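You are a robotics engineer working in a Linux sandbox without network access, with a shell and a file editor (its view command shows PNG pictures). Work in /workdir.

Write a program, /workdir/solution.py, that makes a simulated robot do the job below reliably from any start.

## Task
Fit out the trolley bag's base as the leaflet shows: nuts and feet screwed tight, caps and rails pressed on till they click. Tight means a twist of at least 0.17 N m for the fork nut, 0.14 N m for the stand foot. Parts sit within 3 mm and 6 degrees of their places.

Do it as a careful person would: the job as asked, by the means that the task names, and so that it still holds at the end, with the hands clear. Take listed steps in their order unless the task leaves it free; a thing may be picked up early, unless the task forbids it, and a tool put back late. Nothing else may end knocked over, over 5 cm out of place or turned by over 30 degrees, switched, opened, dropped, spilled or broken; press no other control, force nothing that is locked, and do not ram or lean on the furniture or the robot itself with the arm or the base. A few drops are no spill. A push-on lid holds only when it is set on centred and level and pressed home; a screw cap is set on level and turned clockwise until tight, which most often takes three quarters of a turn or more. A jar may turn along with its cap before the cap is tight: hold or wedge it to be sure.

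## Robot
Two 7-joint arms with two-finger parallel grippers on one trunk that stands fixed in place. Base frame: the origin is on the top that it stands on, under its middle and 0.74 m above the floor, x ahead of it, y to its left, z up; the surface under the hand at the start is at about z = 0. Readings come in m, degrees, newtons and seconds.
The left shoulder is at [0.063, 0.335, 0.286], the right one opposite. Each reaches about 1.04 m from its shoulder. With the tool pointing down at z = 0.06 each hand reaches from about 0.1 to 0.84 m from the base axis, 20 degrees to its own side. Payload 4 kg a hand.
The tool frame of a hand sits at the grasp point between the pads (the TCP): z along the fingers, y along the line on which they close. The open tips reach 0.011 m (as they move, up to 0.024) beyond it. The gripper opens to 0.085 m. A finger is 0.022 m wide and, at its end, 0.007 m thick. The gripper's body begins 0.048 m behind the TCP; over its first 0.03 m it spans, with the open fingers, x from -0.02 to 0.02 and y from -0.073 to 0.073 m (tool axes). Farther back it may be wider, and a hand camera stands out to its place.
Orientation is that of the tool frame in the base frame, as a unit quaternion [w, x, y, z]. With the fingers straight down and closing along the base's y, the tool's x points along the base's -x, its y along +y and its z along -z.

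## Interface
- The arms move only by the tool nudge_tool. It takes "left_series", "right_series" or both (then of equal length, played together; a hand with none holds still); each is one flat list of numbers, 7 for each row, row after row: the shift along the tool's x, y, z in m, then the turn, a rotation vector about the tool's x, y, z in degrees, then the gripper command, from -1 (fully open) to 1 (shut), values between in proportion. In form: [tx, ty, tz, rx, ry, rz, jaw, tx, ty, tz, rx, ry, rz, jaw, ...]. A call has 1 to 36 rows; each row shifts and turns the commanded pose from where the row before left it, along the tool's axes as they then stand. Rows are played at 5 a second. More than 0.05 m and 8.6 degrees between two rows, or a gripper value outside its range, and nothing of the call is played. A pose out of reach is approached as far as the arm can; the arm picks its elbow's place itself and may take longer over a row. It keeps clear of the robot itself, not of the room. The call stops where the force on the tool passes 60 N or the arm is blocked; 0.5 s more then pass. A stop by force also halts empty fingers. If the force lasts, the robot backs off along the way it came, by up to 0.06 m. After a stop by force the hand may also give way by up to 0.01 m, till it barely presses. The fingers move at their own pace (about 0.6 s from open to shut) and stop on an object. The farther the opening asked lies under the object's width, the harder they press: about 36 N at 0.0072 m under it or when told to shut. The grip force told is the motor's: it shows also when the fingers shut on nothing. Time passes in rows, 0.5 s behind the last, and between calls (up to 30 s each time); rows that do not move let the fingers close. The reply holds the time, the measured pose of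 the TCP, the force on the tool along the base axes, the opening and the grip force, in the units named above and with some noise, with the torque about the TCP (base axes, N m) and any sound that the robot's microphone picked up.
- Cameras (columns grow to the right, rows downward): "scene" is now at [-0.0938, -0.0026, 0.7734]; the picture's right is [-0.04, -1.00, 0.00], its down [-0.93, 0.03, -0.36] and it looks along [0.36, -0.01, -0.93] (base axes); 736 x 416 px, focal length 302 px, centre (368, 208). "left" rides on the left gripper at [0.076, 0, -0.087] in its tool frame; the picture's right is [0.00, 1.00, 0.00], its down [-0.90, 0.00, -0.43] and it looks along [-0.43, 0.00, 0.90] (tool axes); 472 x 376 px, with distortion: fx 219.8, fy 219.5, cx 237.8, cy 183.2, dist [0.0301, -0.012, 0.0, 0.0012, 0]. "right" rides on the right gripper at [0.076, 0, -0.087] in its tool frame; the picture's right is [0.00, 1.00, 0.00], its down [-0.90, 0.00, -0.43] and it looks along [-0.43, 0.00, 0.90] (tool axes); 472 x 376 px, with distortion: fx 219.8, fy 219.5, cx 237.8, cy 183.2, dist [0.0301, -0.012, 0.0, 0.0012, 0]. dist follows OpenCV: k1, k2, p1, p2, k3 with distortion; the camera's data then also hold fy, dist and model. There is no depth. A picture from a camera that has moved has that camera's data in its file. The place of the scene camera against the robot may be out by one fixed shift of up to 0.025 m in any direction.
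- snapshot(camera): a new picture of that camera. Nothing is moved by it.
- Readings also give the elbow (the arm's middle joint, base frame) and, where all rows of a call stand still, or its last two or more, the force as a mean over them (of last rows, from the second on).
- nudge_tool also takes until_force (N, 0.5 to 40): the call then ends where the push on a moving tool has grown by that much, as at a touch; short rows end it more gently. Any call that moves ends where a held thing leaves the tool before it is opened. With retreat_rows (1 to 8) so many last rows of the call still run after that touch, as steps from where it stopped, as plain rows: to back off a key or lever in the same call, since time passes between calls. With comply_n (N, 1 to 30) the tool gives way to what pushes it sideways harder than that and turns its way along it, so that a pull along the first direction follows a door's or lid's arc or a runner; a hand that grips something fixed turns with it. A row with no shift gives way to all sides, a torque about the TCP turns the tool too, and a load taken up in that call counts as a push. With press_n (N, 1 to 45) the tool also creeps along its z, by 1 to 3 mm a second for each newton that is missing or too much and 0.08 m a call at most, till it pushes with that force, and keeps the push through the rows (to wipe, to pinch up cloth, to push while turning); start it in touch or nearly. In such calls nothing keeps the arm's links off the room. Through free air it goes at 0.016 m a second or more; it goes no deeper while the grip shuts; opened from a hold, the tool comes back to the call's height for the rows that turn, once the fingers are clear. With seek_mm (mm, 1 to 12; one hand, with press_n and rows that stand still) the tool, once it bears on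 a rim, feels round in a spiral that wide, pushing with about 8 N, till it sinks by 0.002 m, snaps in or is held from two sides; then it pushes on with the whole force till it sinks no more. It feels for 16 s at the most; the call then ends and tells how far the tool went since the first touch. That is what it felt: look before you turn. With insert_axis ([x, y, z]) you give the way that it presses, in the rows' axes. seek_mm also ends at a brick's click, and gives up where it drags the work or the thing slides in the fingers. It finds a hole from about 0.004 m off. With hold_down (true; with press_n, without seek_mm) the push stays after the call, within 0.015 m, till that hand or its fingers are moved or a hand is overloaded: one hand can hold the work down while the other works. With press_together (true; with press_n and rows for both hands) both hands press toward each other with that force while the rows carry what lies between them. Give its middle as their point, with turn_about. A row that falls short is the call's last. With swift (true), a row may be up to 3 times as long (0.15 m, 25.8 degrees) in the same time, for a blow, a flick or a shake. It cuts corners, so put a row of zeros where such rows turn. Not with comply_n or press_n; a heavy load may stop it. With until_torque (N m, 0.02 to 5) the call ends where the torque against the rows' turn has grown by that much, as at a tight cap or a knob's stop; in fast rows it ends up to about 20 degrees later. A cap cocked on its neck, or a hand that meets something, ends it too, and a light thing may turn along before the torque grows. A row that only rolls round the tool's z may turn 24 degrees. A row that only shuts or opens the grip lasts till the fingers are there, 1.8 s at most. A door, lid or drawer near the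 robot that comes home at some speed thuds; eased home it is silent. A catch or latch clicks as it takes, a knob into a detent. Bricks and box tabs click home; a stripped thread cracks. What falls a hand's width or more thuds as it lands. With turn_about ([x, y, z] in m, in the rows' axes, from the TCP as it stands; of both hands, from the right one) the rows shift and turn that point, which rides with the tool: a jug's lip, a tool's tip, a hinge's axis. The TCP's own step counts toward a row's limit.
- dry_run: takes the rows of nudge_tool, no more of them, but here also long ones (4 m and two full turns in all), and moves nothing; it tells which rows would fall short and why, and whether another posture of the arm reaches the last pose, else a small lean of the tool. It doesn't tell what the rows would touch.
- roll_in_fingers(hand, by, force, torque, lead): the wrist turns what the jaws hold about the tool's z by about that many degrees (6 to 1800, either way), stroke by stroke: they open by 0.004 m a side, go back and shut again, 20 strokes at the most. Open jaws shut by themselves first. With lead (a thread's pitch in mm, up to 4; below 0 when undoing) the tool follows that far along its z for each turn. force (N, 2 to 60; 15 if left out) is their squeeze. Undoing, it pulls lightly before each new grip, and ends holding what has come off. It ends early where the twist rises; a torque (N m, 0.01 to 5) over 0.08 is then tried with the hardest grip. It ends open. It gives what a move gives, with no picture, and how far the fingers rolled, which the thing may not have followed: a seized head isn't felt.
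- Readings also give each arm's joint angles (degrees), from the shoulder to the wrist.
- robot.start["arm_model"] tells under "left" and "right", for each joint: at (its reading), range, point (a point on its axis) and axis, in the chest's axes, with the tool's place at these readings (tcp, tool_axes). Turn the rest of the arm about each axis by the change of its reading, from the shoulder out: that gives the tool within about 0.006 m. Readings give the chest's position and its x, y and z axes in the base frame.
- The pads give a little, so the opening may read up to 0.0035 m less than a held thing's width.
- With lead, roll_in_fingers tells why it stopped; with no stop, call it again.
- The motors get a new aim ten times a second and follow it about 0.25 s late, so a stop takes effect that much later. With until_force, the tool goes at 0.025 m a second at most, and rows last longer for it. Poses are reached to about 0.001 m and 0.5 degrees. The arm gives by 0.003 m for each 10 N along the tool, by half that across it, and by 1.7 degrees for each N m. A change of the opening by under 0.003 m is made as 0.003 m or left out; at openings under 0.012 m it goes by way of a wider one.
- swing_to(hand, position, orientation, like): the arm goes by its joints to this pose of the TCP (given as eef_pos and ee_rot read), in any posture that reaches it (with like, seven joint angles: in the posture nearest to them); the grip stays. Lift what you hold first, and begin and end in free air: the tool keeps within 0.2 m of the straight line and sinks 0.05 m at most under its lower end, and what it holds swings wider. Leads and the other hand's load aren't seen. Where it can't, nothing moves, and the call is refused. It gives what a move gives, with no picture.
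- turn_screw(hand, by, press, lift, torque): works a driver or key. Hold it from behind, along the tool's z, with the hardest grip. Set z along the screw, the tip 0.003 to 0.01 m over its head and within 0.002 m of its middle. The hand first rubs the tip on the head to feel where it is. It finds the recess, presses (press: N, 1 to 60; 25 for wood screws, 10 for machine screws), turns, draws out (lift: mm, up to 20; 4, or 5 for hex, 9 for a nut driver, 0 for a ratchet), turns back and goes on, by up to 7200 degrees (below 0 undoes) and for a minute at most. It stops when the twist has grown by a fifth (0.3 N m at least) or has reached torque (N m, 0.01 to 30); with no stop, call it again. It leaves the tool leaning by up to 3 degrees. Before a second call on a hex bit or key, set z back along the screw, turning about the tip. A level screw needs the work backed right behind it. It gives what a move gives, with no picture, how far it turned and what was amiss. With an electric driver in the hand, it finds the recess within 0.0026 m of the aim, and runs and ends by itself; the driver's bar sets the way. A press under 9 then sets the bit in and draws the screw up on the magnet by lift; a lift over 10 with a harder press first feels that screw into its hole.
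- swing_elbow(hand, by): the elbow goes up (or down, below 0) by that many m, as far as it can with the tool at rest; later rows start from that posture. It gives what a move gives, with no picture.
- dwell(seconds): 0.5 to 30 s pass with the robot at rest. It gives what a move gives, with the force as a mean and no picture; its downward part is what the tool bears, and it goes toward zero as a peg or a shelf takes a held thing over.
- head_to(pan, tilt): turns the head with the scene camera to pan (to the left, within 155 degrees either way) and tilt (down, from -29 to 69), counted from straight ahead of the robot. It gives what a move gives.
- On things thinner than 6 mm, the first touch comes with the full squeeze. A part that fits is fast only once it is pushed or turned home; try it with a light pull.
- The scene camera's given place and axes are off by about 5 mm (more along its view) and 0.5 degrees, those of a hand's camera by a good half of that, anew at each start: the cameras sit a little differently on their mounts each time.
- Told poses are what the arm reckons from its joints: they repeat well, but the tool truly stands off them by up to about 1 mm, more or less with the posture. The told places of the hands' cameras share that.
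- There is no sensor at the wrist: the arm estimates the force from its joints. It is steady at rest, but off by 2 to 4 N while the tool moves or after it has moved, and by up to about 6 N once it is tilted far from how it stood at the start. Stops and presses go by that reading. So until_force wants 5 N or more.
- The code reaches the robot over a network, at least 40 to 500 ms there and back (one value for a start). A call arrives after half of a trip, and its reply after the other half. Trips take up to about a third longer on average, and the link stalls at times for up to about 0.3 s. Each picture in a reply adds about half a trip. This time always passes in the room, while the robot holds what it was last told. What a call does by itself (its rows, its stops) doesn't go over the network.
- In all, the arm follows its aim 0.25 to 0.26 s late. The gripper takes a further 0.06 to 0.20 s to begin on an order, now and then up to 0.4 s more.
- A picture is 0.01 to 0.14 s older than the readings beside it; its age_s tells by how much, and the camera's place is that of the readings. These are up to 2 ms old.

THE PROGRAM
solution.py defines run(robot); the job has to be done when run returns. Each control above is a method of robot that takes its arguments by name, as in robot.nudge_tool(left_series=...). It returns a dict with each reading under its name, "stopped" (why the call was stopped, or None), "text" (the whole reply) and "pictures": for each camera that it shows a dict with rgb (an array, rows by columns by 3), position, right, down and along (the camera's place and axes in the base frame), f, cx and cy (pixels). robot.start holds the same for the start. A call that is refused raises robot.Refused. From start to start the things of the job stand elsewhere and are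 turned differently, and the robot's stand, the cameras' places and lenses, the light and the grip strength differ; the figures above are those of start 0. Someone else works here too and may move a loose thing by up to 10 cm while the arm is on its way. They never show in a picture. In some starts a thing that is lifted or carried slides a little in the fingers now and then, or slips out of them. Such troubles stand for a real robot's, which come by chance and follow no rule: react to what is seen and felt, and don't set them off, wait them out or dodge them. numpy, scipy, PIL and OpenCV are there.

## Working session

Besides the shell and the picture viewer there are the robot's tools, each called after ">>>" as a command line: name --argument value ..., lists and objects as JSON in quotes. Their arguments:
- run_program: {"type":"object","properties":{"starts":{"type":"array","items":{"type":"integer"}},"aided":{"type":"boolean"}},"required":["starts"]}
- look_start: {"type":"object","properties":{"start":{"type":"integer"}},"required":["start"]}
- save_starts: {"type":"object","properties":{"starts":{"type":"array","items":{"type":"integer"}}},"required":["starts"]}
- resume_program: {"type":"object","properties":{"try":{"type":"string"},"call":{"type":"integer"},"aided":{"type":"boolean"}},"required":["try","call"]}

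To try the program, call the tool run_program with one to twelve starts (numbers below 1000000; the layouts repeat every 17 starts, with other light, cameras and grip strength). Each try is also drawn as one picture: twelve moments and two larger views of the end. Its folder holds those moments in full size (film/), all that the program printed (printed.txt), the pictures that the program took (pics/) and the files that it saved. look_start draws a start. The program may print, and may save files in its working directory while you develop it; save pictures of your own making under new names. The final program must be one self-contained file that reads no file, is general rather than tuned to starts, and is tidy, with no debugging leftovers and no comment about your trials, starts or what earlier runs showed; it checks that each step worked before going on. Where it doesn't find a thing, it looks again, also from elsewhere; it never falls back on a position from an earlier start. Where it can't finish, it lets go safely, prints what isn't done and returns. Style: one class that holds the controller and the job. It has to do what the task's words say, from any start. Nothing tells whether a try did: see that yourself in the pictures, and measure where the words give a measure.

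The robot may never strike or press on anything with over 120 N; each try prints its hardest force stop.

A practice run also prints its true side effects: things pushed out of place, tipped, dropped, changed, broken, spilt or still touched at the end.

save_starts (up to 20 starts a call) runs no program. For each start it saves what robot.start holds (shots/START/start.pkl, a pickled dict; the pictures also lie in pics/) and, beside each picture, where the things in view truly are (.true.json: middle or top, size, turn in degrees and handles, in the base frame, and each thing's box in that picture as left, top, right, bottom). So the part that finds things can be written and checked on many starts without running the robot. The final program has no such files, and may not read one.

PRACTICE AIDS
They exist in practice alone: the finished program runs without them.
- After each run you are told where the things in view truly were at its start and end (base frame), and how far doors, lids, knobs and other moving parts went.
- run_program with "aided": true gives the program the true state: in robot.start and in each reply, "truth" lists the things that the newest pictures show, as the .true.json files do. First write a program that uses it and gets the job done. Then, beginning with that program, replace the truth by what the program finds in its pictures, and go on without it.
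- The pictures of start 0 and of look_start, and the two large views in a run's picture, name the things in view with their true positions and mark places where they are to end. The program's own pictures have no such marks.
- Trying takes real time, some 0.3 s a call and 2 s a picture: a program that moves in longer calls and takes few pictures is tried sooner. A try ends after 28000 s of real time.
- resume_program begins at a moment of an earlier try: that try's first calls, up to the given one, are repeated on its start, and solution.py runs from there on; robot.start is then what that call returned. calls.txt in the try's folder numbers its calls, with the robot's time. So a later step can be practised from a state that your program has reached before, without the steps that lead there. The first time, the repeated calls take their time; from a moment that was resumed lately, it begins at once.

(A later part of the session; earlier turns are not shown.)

```bash
cd /workdir; W=170 ./lg.sh 032_start141 349 435; cat src/j_fit.py
```

```text
349 t832   r[269.5  20.9 174.7] l0 y-90 w48.8 F[ 1 -1  0]
=== [349] t832 cpu106 fork nut R try 7
[349] plan right fork nut[270  21  45]z-1.00 s0 e1.00 ginf cost10.9 lean30 w25 open41 rest [1. 0. 0.]
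350 t835   r[269.7  20.9 174.3] l0 y-90 w48.8 F[ 1 -1  0]
351 t837 swing_to  r[309.  -29.4 177.4] l30 y-90 w48.8 F[2 0 1] dq29 off1
352 t838   r[309.5 -29.4 148.3] l30 y-90 w48.8 F[ 1 -1  1]
354 t842   r[309.2  21.6 147.3] l30 y-90 w48.8 F[ 2 -2  2]
355 t844  {'until_force': 6} r[309.4  20.9 111.5] l30 y-90 w48.8 F[ 2 -1  2]
[356]   - fork nut[270  21  46]z-1.00 s771 e0.83 ginf
[356]   + fork nut[270  21  46]z-1.00 s1709 e0.87 g0.8 true-est [-0.9 -1.  -0.6] yaw6.0 tilt180
[356] again right fork nut[270  21  46]z-1.00 s1709 e0.87 g0.8 cost12.4 lean31 w25 open41 rest [1. 0. 0.]
357 t852   r[309.6  29.4 112.5] l31 y-78 w40.7 F[ 2 -1  2]
358 t855  {'until_force': 6} r[282.   23.4  64.4] l31 y-78 w40.7 F[ 2 -1  3]
359 t856   r[282.2  23.4  64.8] l31 y-78 w24.8 F[ 2 -1  3]
360 t858   r[282.3  23.3 152.2] l31 y-78 w24.8 F[ 2 -1  1] H[-1.   0.6  1.1]t179
[360] take True
361 t859   r[281.9  23.6 181.9] l31 y-78 w24.8 F[ 2 -1 -1] H[-0.4  1.   1.6]t179
362 t863 swing_to  r[296.5 -39.4 143. ] l36 y-107 w24.8 F[ 1 -1 -1] dq56 off1 H[0.1 0.5 2.4]t126
363 t866 swing_to  r[335.8  31.1 180.4] l58 y-120 w24.8 F[ 1  0 -1] dq56 off1 H[0.3 0.2 1.6]t91
364 t867   r[336.1  31.1 150.6] l58 y-120 w24.8 F[ 2 -1  1] H[ 0.2 -0.1  2.3]t91
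[365]   held share [0.82 0.8 ] 138.2081
[365]   held [-0.8 -0.   0.4] [-0.01  0.08  0.01] true-est [ 1.9 -0.9 -0.1] yaw-111.0 tilt91
366 t868   r[336.   30.7 151.1] l58 y-120 w24.8 F[0 0 0] H[0.8 0.3 2.4]t91
367 t871  {'until_force': 6} r[336.2  30.6 102.8] l58 y-120 w24.8 F[1 0 0] H[0.9 0.4 2.1]t91
368 t873  {'until_force': 6} r[336.3  31.   63.4] l58 y-120 w24.8 F[1 0 1] H[ 0.2 -0.1  2.1]t91 STOP row 9: touch
369 t875   r[336.3  31.   63.3] l58 y-120 w40.3 F[1 0 1]
370 t876   r[294.9  54.6  92.4] l58 y-120 w40.3 F[ 1  0 -2]
=== [370] t876 cpu118 fork nut R try 8
372 t878   r[295.1  53.5 146.3] l58 y-120 w40.3 F[ 1  0 -2]
373 t879   r[295.   53.4 146.4] l58 y-120 w85.1 F[ 1  0 -2]
374 t879   r[295.   54.  170.3] l58 y-120 w85.1 F[ 0  1 -1]
375 t882 swing_to  r[368.1  26.8 139.5] l30 y-139 w85.1 F[ 0 -1  0] dq25 off1
376 t884 swing_to  r[498.5  28.  181.6] l0 y-150 w85.1 F[ 0 -1  0] dq26 off1
[377]   - fork nut[354  21  50]z-0.00 s0 e1.00 ginf
[377]   + fork nut[357  16  49]z0.00 s450 e0.70 g1.3 true-est [-4.7  1.5 -0.5] yaw-120.0 tilt90
[377]   + grab handle[522 -73  10]z-0.07 s1052 e0.68 g1.2 true-est [-234.8 -313.4   13.2] yaw-41.0 tilt7
[377]   + grab handle[519  50  17]z-1.00 s410 e0.70 g1.2 true-est [-231.6 -436.5    6.1] yaw-41.0 tilt7
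378 t888 swing_to  r[ 443.6 -345.4  215.4] l0 y150 w85.1 F[3 1 1] dq41 off1
379 t890 swing_to  r[ 183.5 -450.1  181.9] l0 y90 w85.1 F[3 0 1] dq41 off1
381 t895 swing_to  r[ 519.4 -125.7  180.9] l0 y-180 w85.1 F[2 0 2] dq67 off1
[382]   - grab handle[522 -73  10]z-0.07 s1052 e0.68 g1.2
[382] plan right fork nut[357  16  49]z0.00 s450 e0.70 g1.3 cost13.2 lean52 w25 open37 rest [-0. -0. -1.]
383 t900   r[ 519.6 -126.   181.3] l0 y-180 w50.3 F[2 0 2]
384 t903 swing_to  r[277.1   5.9 176.4] l52 y-121 w50.3 F[1 0 0] dq65 off1
385 t904   r[277.5   5.7 145.4] l53 y-121 w50.3 F[0 0 1]
387 t906   r[303.5  49.1 145.7] l52 y-121 w50.3 F[-1  0 -1]
388 t908  {'until_force': 6} r[303.   48.   96.4] l52 y-121 w50.3 F[0 0 0]
[389]   - fork nut[354  17  50]z0.00 s328 e0.71 g1.3
[389]   + fork nut[354  17  49]z-0.00 s888 e0.77 g0.8 true-est [-2.4  0.6 -0.3] yaw-120.0 tilt90
[389] again right fork nut[354  17  49]z-0.00 s888 e0.77 g0.8 cost13.3 lean53 w25 open41 rest [-0. -0. -1.]
390 t910   r[299.9  47.9  95.4] l52 y-120 w41.1 F[ 1 -1  0]
391 t913  {'until_force': 6} r[338.4  27.   62.5] l52 y-120 w41.1 F[0 1 0]
392 t914   r[338.1  27.1  62.3] l53 y-120 w23.3 F[1 1 0]
393 t916   r[337.8  26.  151. ] l53 y-120 w23.3 F[ 1  0 -2] H[-1.8 -0.6 -0.6]t90
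[393] take True
394 t917   r[337.7  27.2 180.5] l52 y-120 w23.3 F[ 0  0 -2] H[-1.8 -0.  -1.4]t90
395 t921 swing_to  r[328.  -31.9 140.5] l34 y-115 w23.3 F[1 0 0] dq54 off0 H[-2.   0.5 -1.4]t124
396 t924 swing_to  r[364.8  22.  181.4] l37 y-90 w23.3 F[ 2 -1  0] dq53 off1 H[-2.1  0.9 -1.3]t180
397 t925   r[364.1  22.  151.2] l37 y-90 w23.3 F[2 0 2] H[-2.5  0.8 -1.3]t180
[398]   held share [0.71 0.7 ] 85.1655
[398]   held [ 0.2 -0.   0.2] [-0.01 -0.24  0.  ] true-est [-1.2 -0.9  3.8] yaw-22.0 tilt180
399 t926   r[364.4  22.1 151.8] l37 y-90 w23.3 F[1 0 2] H[-3.2  1.  -1.6]t180
400 t929  {'until_force': 6} r[364.4  22.1 103.9] l37 y-90 w23.3 F[ 2 -1  3] H[-3.1  1.  -1.5]t180
401 t931  {'until_force': 6} r[363.9  22.   62.2] l37 y-90 w23.3 F[ 2 -1  3] H[-3.1  0.9 -2.4]t180
402 t932   r[363.8  21.9  62.2] l38 y-90 w41.1 F[ 2 -2  2]
403 t934   r[397.9  21.3 105.9] l37 y-90 w41.1 F[1 0 1]
=== [403] t934 cpu126 fork nut R try 9
[403] plan right fork nut[351  22  45]z1.00 s0 e1.00 ginf cost1.3 lean0 w25 open41 rest None
404 t935   r[397.6  22.3 150.4] l37 y-90 w41.1 F[ 1 -1  2]
405 t936   r[397.7  22.4 150.4] l37 y-90 w50.3 F[ 1 -1  2]
406 t937   r[397.9  22.2 178.1] l37 y-90 w50.3 F[ 2 -1  0]
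407 t940 swing_to  r[363.4  70.2 176. ] l0 y-105 w50.3 F[ 2 -1  0] dq40 off0
408 t941   r[363.3  70.1 145.5] l0 y-105 w50.3 F[1 0 0]
410 t944   r[351.1  21.8 146.3] l0 y-105 w50.3 F[2 2 1]
411 t946  {'until_force': 6} r[351.   21.5 119.8] l0 y-105 w50.3 F[ 1 -1  2]
[412]   - fork nut[351  23  45]z1.00 s1098 e0.84 ginf
[412]   + fork nut[350  22  43]z1.00 s2221 e0.78 g0.8 true-est [-0.4 -1.4  1.5] yaw-22.0 tilt180
[412] again right fork nut[350  22  43]z1.00 s2221 e0.78 g0.8 cost2.3 lean0 w25 open41 rest None
413 t952   r[350.8  22.5 118.9] l0 y-104 w41.1 F[0 0 2]
414 t954  {'until_force': 6} r[350.4  22.1  63.5] l0 y-104 w41.1 F[2 0 1]
415 t956   r[350.6  22.3  63.6] l0 y-104 w24.8 F[2 0 1]
416 t957   r[350.5  22.4 154.2] l0 y-104 w24.8 F[ 2  1 -2] H[-0.3  0.5 -1.9]t180
[416] take True
417 t958   r[350.4  22.2 183.4] l0 y-104 w24.8 F[ 2  0 -1] H[-1.2  0.6 -1.7]t180
418 t960 swing_to  r[331.4 -50.7 183.5] l0 y-135 w24.8 F[2 2 0] dq26 off1 H[-0.   0.5 -1.6]t180
419 t961   r[331.  -51.1 153.4] l0 y-135 w24.8 F[2 0 1] H[-0.8  0.6 -1.7]t180
[420]   held share [0.72 0.71] 116.7910
[420]   held [ 0.  -0.1  0.8] [-0.01 -0.03 -0.  ] true-est [-1.1  0.   2.5] yaw-53.0 tilt180
[420]   pan share 0.8360 788.7100
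[420]   pan [289.6  21.5  36.8] [-0.12  0.02  0.21]
421 t963   r[296.1 -86.7 154. ] l0 y-135 w24.8 F[1 0 0] H[-1.3  0.4 -1.9]t180
422 t966  {'until_force': 6} r[296.  -86.7  93. ] l0 y-135 w24.8 F[2 0 0] H[-1.2  0.3 -1.9]t180
[423]   held share [0.68 0.66 0.77 0.72] 113.8508
[423]   SLID [ 0.  -0.5 -4.6] [180.    -0.     0.13] true-est [-1.4  0.3 -2.7] yaw-53.0 tilt180
[423]   pan share 0.8097 1514.5745
[423]   pan [289.6  21.8  36.9] [-0.19  0.    0.22]
[423] trouble the fork nut lies askew between the fingers
424 t967   r[296.1 -87.  149.3] l0 y-135 w24.8 F[ 2  0 -1] H[-0.8  1.3  2. ]t180
425 t969   r[295.5 -86.3 179.4] l0 y-135 w24.8 F[ 1  0 -1] H[-0.6  0.7  2.1]t180
426 t970 swing_to  r[269.3  21.8 178.7] l0 y-120 w24.8 F[2 0 0] dq12 off1 H[-0.4  0.5  2.4]t179
427 t971   r[269.3  20.9 149.1] l0 y-120 w24.8 F[ 1 -1  0] H[-0.4  0.6  2.8]t179
[428]   held share [0.79 0.78] 167.2503
[428]   held [0.  0.  0.2] [-0.   -0.11 -0.  ] true-est [-1.6 -0.3 -2.6] yaw-38.0 tilt179
429 t972   r[269.   21.1 149.6] l0 y-120 w24.8 F[ 1 -1  0] H[-0.9  1.1  2.1]t179
430 t974  {'until_force': 6} r[269.6  21.4 101.6] l0 y-120 w24.8 F[2 0 1] H[-0.4  1.2  2.1]t179
431 t977  {'until_force': 6} r[269.4  21.3  63.6] l0 y-120 w24.8 F[1 1 3] H[-0.3  1.   2.1]t180 STOP row 9: touch
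432 t978   r[269.4  21.3  63.5] l0 y-120 w40.3 F[1 1 2]
433 t980   r[269.3  20.9 119.2] l0 y-120 w40.3 F[ 2 -1  0]
434 t980   r[269.3  20.9 119.1] l0 y-120 w48.5 F[ 2 -1  0]
435 t982   r[269.2  20.7 174.3] l0 y-120 w48.5 F[2 0 0]
=== [435] t982 cpu134 fork nut R try 10
[435] plan right fork nut[270  22  45]z-1.00 s0 e1.00 ginf cost11.9 lean30 w25 open41 rest [1. 0. 0.]
    # ------------------------------------------------------------ taking and setting down

    def take(self, slot, plan):
        """Looks closely at the part and grips it; returns the plan as it then stands, or None if it came to nothing."""
        hand, near, wide = plan.pick.hand, plan.pick.tool @ shift(z=-APPROACH), max(0.05, plan.pick.opening)
        self.failures.append(plan.pick.tool)
        self.lift(hand)
        self.grip(hand, wide if self.hand_has_room(near, wide, self.obstacles(), 0.005) else plan.pick.opening)
        views = [self.overlook(hand, near, plan.pick.joints)]
        self.study(views)
        plan = plan if plan.part in self.parts else self.plan(slot, plan)
        if not plan:
            return None
        near = plan.pick.tool @ shift(z=-APPROACH)
        if not self.hand_has_room(near, self.jaws[hand], self.obstacles(), MM):
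            return None
        self.descend(hand, near)
        self.study(views + [self.look(hand)], closely=True)
        plan = self.plan(slot, plan)
        if not plan:
            return None
        self.slide(hand, plan.pick.tool @ shift(z=-APPROACH), opening=plan.pick.opening)
        if self.reach_in(hand, plan.pick.tool):
            missed = (inverse(self.aims[hand]) @ plan.pick.tool)[:3, 3] * (1, 0, 1)
            self.grip(hand, 0)
            if -0.0045 < self.width(hand) - plan.grasp.width < 0.003:
                self.parts.remove(plan.part)
                in_hand = pose_of(missed) @ inverse(plan.grasp.pose)
                self.held = Bag(kind=slot.kind, hand=hand, width=plan.grasp.width, in_hand=in_hand)
                self.lift(hand)
                self.failures.pop()
                return plan
        self.let_go(hand, plan.pick.opening)
        self.look_again(hand, middle_of(plan.part))
        return None

    def shove(self, push):
        """Pushes a part along the bench with the nearly shut fingers."""
        hand, near, middle = push.hand, push.tool @ shift(z=-APPROACH), middle_of(push.part)
        self.failures.append(push.tool)
        self.lift(hand)
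        self.grip(hand, push.opening)
        self.study([self.overlook(hand, near, push.joints)])
        if push.part not in self.parts or np.linalg.norm(middle_of(push.part) - middle) > 0.005:
            return
        self.descend(hand, near)
        if self.reach_in(hand, push.tool, 0.004):
            self.feel(hand, moved(self.aims[hand], push.way * (SHOVE + 0.008)))
            self.slide(hand, moved(self.aims[hand], -push.way * 0.005))
        self.let_go(hand, push.opening)
        self.look_again(hand, middle)

    def let_go(self, hand, opening):
        """Opens the fingers and draws the hand back along them."""
        self.held = None
        self.grip(hand, opening)
        self.slide(hand, self.aims[hand] @ shift(z=-APPROACH), 0.015)

    def grasp_held(self):
        return Bag(pose=inverse(self.held.in_hand), width=self.held.width)

    def set_down(self, rests):
        """Sets the held part down in a free place, on the first of the rests that allows it."""
        held, hand = self.held, self.held.hand
        self.lift(hand)
        for _ in range(3):
            for rest in rests:
                if stage := self.staging(held.kind, hand, self.grasp_held(), rest, start=self.joints(hand)):
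                    break
            else:
                break
            self.failures.append(stage.tool)
            self.travel(hand, self.raised(hand, stage.tool), stage.joints)
            planned = held.in_hand
            self.sight_held(self.look(hand))
            distance, angle = apart(planned, held.in_hand)
            if distance < 4 * MM and angle < 8:
                self.descend(hand, moved(stage.tool, Z * 0.04))
                self.reach_in(hand, moved(stage.tool, -Z * 0.002), 0.004)
                return self.leave(rest, stage.opening)
        raise Stuck(f"there is no room to set down the {held.kind.name}")

    def leave(self, rest, opening):
        """Lets go of the held part where it is."""
        held = self.held
        pose = settled(held.kind, rest, self.tool(held.hand) @ held.in_hand, self.pan)
        self.parts.append(Bag(kind=held.kind, pose=pose, rest=rest, cradle=None, share=1, grain=np.inf, visited=False,
                              laid=pose[:3, 2]))
        self.suspect(pose[:3, 3])
        self.let_go(held.hand, opening)

    # ------------------------------------------------------------ fitting

    def aim(self, slot, views):
        """The tool's pose that puts the held part into the slot, as these views show the slot."""
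        held, pan = self.held, self.sight_pan(slot, views)
        tools = (levelled(pan) if slot.way[2] == 0 else pan) @ slot.pose @ held.kind.twins @ inverse(held.in_hand)
        tool = min(tools, key=lambda tool: apart(tool, self.tool(held.hand))[1])
        if (apart(tool, self.tool(held.hand))[1] > 15
                or not self.hand_has_room(tool, held.width, self.obstacles(), -1.5 * MM)):
            raise Stuck(f"the {held.kind.name} lies askew between the fingers")
        return tool

    def gauge(self, tool):
        """Touches the held part down on the pan, with the tool turned so, to learn how it lies between the fingers."""
        held, hand = self.held, self.held.hand
        load = carry(held.in_hand, held.kind.skin)
        for place in sorted(carry(self.pan, GAUGE_PLACES), key=lambda place: np.linalg.norm(place - tool[:3, 3])):
            probe = pose_of(place - Z * (load @ tool[2, :3]).min(), tool[:3, :3])
            if (self.has_room(carry(probe, self.outline(hand)), self.things() + [(STUDS, self.pan)], 0.004)
                    and self.posture(hand, probe, held.width, self.joints(hand), 60)):
                break
        else:
            return
        self.descend(hand, moved(probe, Z * 0.01))
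        if self.feel(hand, moved(probe, -Z * 0.005), 0.002) > MM:
            self.note_touchdown()
            self.sight_held(self.look(hand), grounded=True)
            self.note_touchdown()
        self.lift(hand)

    def note_touchdown(self):
        """Notes that the held part's lowest point is on the pan."""
        held, tool = self.held, self.tool(self.held.hand)
        pose = tool @ held.in_hand
        held.in_hand = inverse(tool) @ moved(pose, Z * (PAN_TOP - carry(pose, held.kind.shape.corners)[:, 2].min()))

    def line_up(self, slot, views):
        """Brings the held part before the slot and looks at both; returns the tool's pose for the part's place."""
        hand, level = self.held.hand, slot.way[2] == 0
        if level:
            self.lift(hand)
            self.gauge(self.aim(slot, views))
        if level or len(views) == 1:
            self.descend(hand, moved(self.before(slot, self.aim(slot, views)), -self.way(slot) * 0.003))
        views[1:] = [self.look(hand)]
        if not level:
            self.sight_held(views[1], flips=LOOKALIKES.get(slot.kind, ()))
        return self.aim(slot, views)

    def varied(self, slot, aim, offset):
        """The aim with the held part's front moved aside. A pin, held by its head, tips rather than slides."""
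        if slot.kind is PIN:
            return aim @ shift(y=offset[1]) @ turn(Y, math.degrees(offset[0] / np.ptp(PIN.skin[:, 2])))
        return moved(aim, offset @ [np.cross(aim[:3, 1], self.way(slot)), aim[:3, 1]])

    def mount(self, slot):
        """Brings the held part into the slot, trying round about where it doesn't go in at once, and makes it fast."""
        hand = self.held.hand
        place = self.placing(slot, hand, self.grasp_held(), self.joints(hand), lean_limit=3)
        if not place:
            raise Stuck(f"the {slot.kind.name} can't be brought to its place as it is held")
        self.failures.append(place.tool)
        views = [self.overlook(hand, self.before(slot, place.tool), place.joints)]
        if not self.sight_held(views[0], flips=LOOKALIKES.get(slot.kind, ())):
            raise Stuck(f"the {slot.kind.name} isn't made out between the fingers")
        spiral = SPIRAL * STRIDES.get(slot.kind, (0.8, 0.8))
        for offsets in spiral[:, None] if slot.kind is AXLE_CAP else (spiral[:4], spiral):
            aim = self.line_up(slot, views)
            self.log("aim", aim[:3, 3] * 1000)  #D
            for offset in offsets:
                goal = self.varied(slot, aim, offset)
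                self.slide(hand, self.before(slot, goal), 0.01)
                if self.drive_home(slot, hand, goal, views):
                    self.failures.pop()
                    return self.finish(slot, hand, place.opening)
                self.slide(hand, self.before(slot, goal), 0.01)
            if slot.kind is AXLE_CAP:
                self.push_pin_back(slot, hand, aim)
        raise Stuck(f"the {slot.kind.name} doesn't go into its place")

    def drive_home(self, slot, hand, goal, views):
        """Pushes the held part in along its way; returns whether it has caught on."""
        clicks = self.clicks
        short = self.feel(hand, moved(goal, self.way(slot) * 0.002), 0.003) - 0.002
        self.log("short", short)  #D
        if short > slot.caught:
            return False
        if slot.kind is NUT and self.held and short < 0.004:
            self.held.in_hand = turned_over(NUT, self.held.in_hand, 180)
            raise Stuck("the fork nut is upside down and finds no thread")
        if slot.kind in (RAIL, HANDLE_CAP):
            for force in (13, 19, 27):
                if self.clicks == clicks:
                    self.press(hand, force)
            return self.clicks > clicks
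        if slot.kind is AXLE_CAP:
            pin = slot.hosts[0]
            pushed_out = self.standoff(pin, self.sight_pan(pin, views), [self.look(hand)])
            self.log("pushed", pushed_out)  #D
            pin.done = pushed_out is not None and pushed_out < 0.0058
            return pin.done
        return True

    def push_pin_back(self, slot, hand, goal):
        """Pushes the axle pin, which the held cap has driven out, home again with the cap's back."""
        outside = moved(goal, self.way(slot) * 0.098)
        if not (self.has_room(carry(outside, self.outline(hand)), self.obstacles(), 0.004)
                and self.posture(hand, outside, self.held.width, self.joints(hand), 60)):
            raise Stuck("the axle cap has driven the pin out")
        self.lift(hand)
        self.descend(hand, outside)
        self.feel(hand, moved(goal, self.way(slot) * 0.065), 0.004)
        self.slide(hand, outside)
        slot.hosts[0].done = True

    def screw(self, slot, hand):
        """Turns the part till it is tight; returns whether it got so. A leaning hand only starts the thread."""
        self.held = None
        for angle in [1080] * 5 if lean_of(self.aims[hand]) < 2.5 else [270]:
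            reply = self.call("roll_in_fingers", hand=hand, by=angle, force=15, torque=TIGHT[slot.kind], lead=1.0)
            self.aims[hand] = self.tool(hand)
            if reply["stopped"]:
                return "twist" in reply["stopped"]
        return False

    def come_to(self, slot, accesses):
        """Takes the best access to a mounted part as far as a close look; returns it, the pan's pose and the views."""
        access = self.easiest(accesses)
        if not access:
            raise Stuck(f"no hand gets at the {slot.kind.name}")
        hand, on_pan = access.hand, inverse(self.pan) @ access.tool
        self.failures.append(access.tool)
        self.lift(hand)
        self.grip(hand, access.opening)
        views = [self.overlook(hand, access.tool @ shift(z=-APPROACH), access.joints)]
        self.descend(hand, self.sight_pan(slot, views) @ on_pan @ shift(z=-APPROACH))
        views.append(self.look(hand))
        pan = self.sight_pan(slot, views)
        access.tool = pan @ on_pan
        return access, pan, views

    def squeeze(self, slot):
        """Snaps the axle cap on by pinching it against the pin's head; the opening tells whether it is on."""
        axle = self.pan @ shift(0.062, slot.side * 0.106, 0.035)
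        options = [(abs(pitch) / 8, axle @ pointing_down(yaw, pitch) @ shift(z=-0.01))
                   for yaw in (0, 180) for pitch in (0, 20, -20)]
        access, _, _ = self.come_to(slot, [self.access(hand, options, 0.078, self.obstacles(), start=self.joints(hand))
                                           for hand in HANDS])
        hand, clicks = access.hand, self.clicks
        self.slide(hand, access.tool @ shift(z=-APPROACH))
        if self.reach_in(hand, access.tool):
            for opening in (0.072, 0.061, 0.055):
                if self.clicks == clicks:
                    self.grip(hand, opening)
        span = self.width(hand)
        slot.done = self.clicks > clicks or abs(span - 0.0688) < 0.001
        self.log("confirm", span, slot.done)  #D
        self.let_go(hand, OPEN)
        if span < 0.066:
            self.miss(slot, [self.look(hand)])

    def finish(self, slot, hand, opening):
        """Makes the part fast where it needs more than a push, lets go and sees that it sits in its place."""
        slot.filled = True
        fast = slot.kind not in TIGHT or self.screw(slot, hand)
        slot.idle_runs += not fast
        self.let_go(hand, opening)
        if slot.kind is AXLE_CAP:
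            self.squeeze(slot)
        else:
            self.confirm(slot, hand, fast)

    def confirm(self, slot, hand, fast):
        """Looks whether the part sits in its slot."""
        views = [self.look(hand)]
        gap = self.standoff(slot, self.sight_pan(slot, views), views)
        self.log("confirm", gap, fast)  #D
        slot.done = fast and gap is not None and gap < 0.004
        if gap is None:
            self.miss(slot, views)

    def miss(self, slot, views):
        """Notes that the slot's part isn't in it after all, and looks for it."""
        slot.filled = slot.done = False
        self.suspect(carry(self.pan, slot.pose[:3, 3]))
        self.study(views)

    def pull_off(self, slot, hand, in_hand):
        """Tries the gripped part with a light pull, and keeps it in the hand if it comes."""
        slot.idle_runs = 0
        if self.feel(hand, self.before(slot, self.aims[hand])) < 0.003:
            slot.filled = False
            self.held = Bag(kind=slot.kind, hand=hand, width=self.width(hand), in_hand=in_hand)
            raise Stuck(f"the {slot.kind.name} finds no thread")

    def refit(self, slot):
        """Takes hold of a part that is in its slot but not fast, and drives it home, or pulls it off if it spins."""
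        if slot.kind is AXLE_CAP:
            return self.squeeze(slot)
        grasps = [grasp for grasp in slot.kind.grasps if grasp.cost == 0]
        access, pan, views = self.come_to(slot, [self.placing(slot, hand, grasp, self.joints(hand))
                                                 for hand in HANDS for grasp in grasps])
        hand, gap = access.hand, self.standoff(slot, pan, views)
        if gap is None:
            return self.miss(slot, views)
        tool = moved(access.tool, -self.way(slot) * gap)
        self.slide(hand, tool @ shift(z=-APPROACH))
        if self.reach_in(hand, tool):
            self.grip(hand, 0)
            if slot.idle_runs > 1 and self.width(hand) > 0.01:
                self.pull_off(slot, hand, inverse(access.tool) @ pan @ slot.pose)
            if self.drive_home(slot, hand, access.tool, views) or gap < MM:
                return self.finish(slot, hand, access.opening)
        self.let_go(hand, access.opening)

    def reseat_pan(self):
        """Presses the pan down into its holders, out of which a part that jams on its stud may lift it."""
        self.pan_losses, obstacles = 0, self.obstacles()
        options = [(abs(x) / 0.02, self.pan @ shift(x) @ pointing_down(yaw) @ shift(z=-tip_reach(0) - 0.002))
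                   for x in (0, -0.025, 0.033, 0.062) for yaw in range(0, 360, 90)]
        access = self.easiest(self.access(hand, options, 0, obstacles, start=self.joints(hand)) for hand in HANDS)
        if not access:
            return
        hand, near = access.hand, access.tool @ shift(z=-APPROACH)
        self.lift(hand)
        self.grip(hand, 0)
        self.travel(hand, self.raised(hand, near), access.joints)
        self.descend(hand, near)
        if self.feel(hand, moved(access.tool, -Z * 0.006)) > MM:
            self.press(hand, 30)
        self.slide(hand, near)

    # ------------------------------------------------------------ the job

    def attempt(self, slot):
        """Takes the next step towards getting this slot done."""
        if self.pan_losses > 1:
            self.reseat_pan()
        if slot.filled:
            return self.refit(slot)
        self.search(slot.kind, 5 * (slot.tries % 4 == 0))
        plan = self.plan(slot)
        if not plan:
            known = [part for part in self.parts if part.kind is slot.kind]
            if slot.tries > 1 and (push := next(filter(None, map(self.plan_shove, known)), None)):
                return self.shove(push)
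            self.forget([part for part in self.parts if part in known or part.share < 0.6])
            raise Stuck(f"no {slot.kind.name} can be taken" if known else f"no {slot.kind.name} is to be found")
        plan = self.take(slot, plan)
        if plan and plan.rest is None:
            self.mount(slot)
        elif plan:
            self.set_down([plan.rest])

    def make_safe(self):
        """Sets down what is held and draws the hands back from the work."""
        with contextlib.suppress(Stuck):
            if self.held:
                self.set_down(self.held.kind.rests)
        with contextlib.suppress(Stuck):
            if held := self.held:
                tool = self.tool(held.hand)
                self.feel(held.hand, moved(tool, -Z * carry(tool, self.outline(held.hand))[:, 2].min()))
                self.leave(held.kind.rests[0], min(OPEN, held.width + 0.012))
        for hand in HANDS:
            with contextlib.suppress(Stuck):
                if not self.held and self.tool(hand)[2, 3] < TRAVEL_HEIGHT:
                    self.let_go(hand, min(OPEN, self.width(hand) + 0.008))

    def next_slot(self):
        return next((slot for slot in self.slots if not slot.done), None)

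    def run(self):
        try:
            self.survey()
            while slot := self.next_slot():
                if self.bumps >= MAX_BUMPS:
                    raise Stuck("the arms keep meeting something that the cameras don't show")
                if slot.tries >= MAX_TRIES:
                    raise Stuck(f"the {slot.kind.name} isn't fitted after {MAX_TRIES} tries")
                slot.tries += 1
                try:
                    self.attempt(slot)
                except (Stuck, ValueError, cv2.error) as trouble:
                    self.log("trouble", trouble if isinstance(trouble, Stuck) else "Error " + traceback.format_exc())  #D
                    print(f"Setback at the {slot.kind.name}: {trouble}.")
                    self.make_safe()
        except Stuck as trouble:
            print(f"Stopped: {trouble}.")
        for hand in HANDS:
            with contextlib.suppress(Stuck):
                self.park(hand)
        for slot in self.slots:
            if not slot.done:
                side = "" if slot.kind.count == 1 else " on the left" if slot.side > 0 else " on the right"
                print(f"Not done: the {slot.kind.name}{side}.")
        if all(slot.done for slot in self.slots):
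            print("All parts are fitted.")
```

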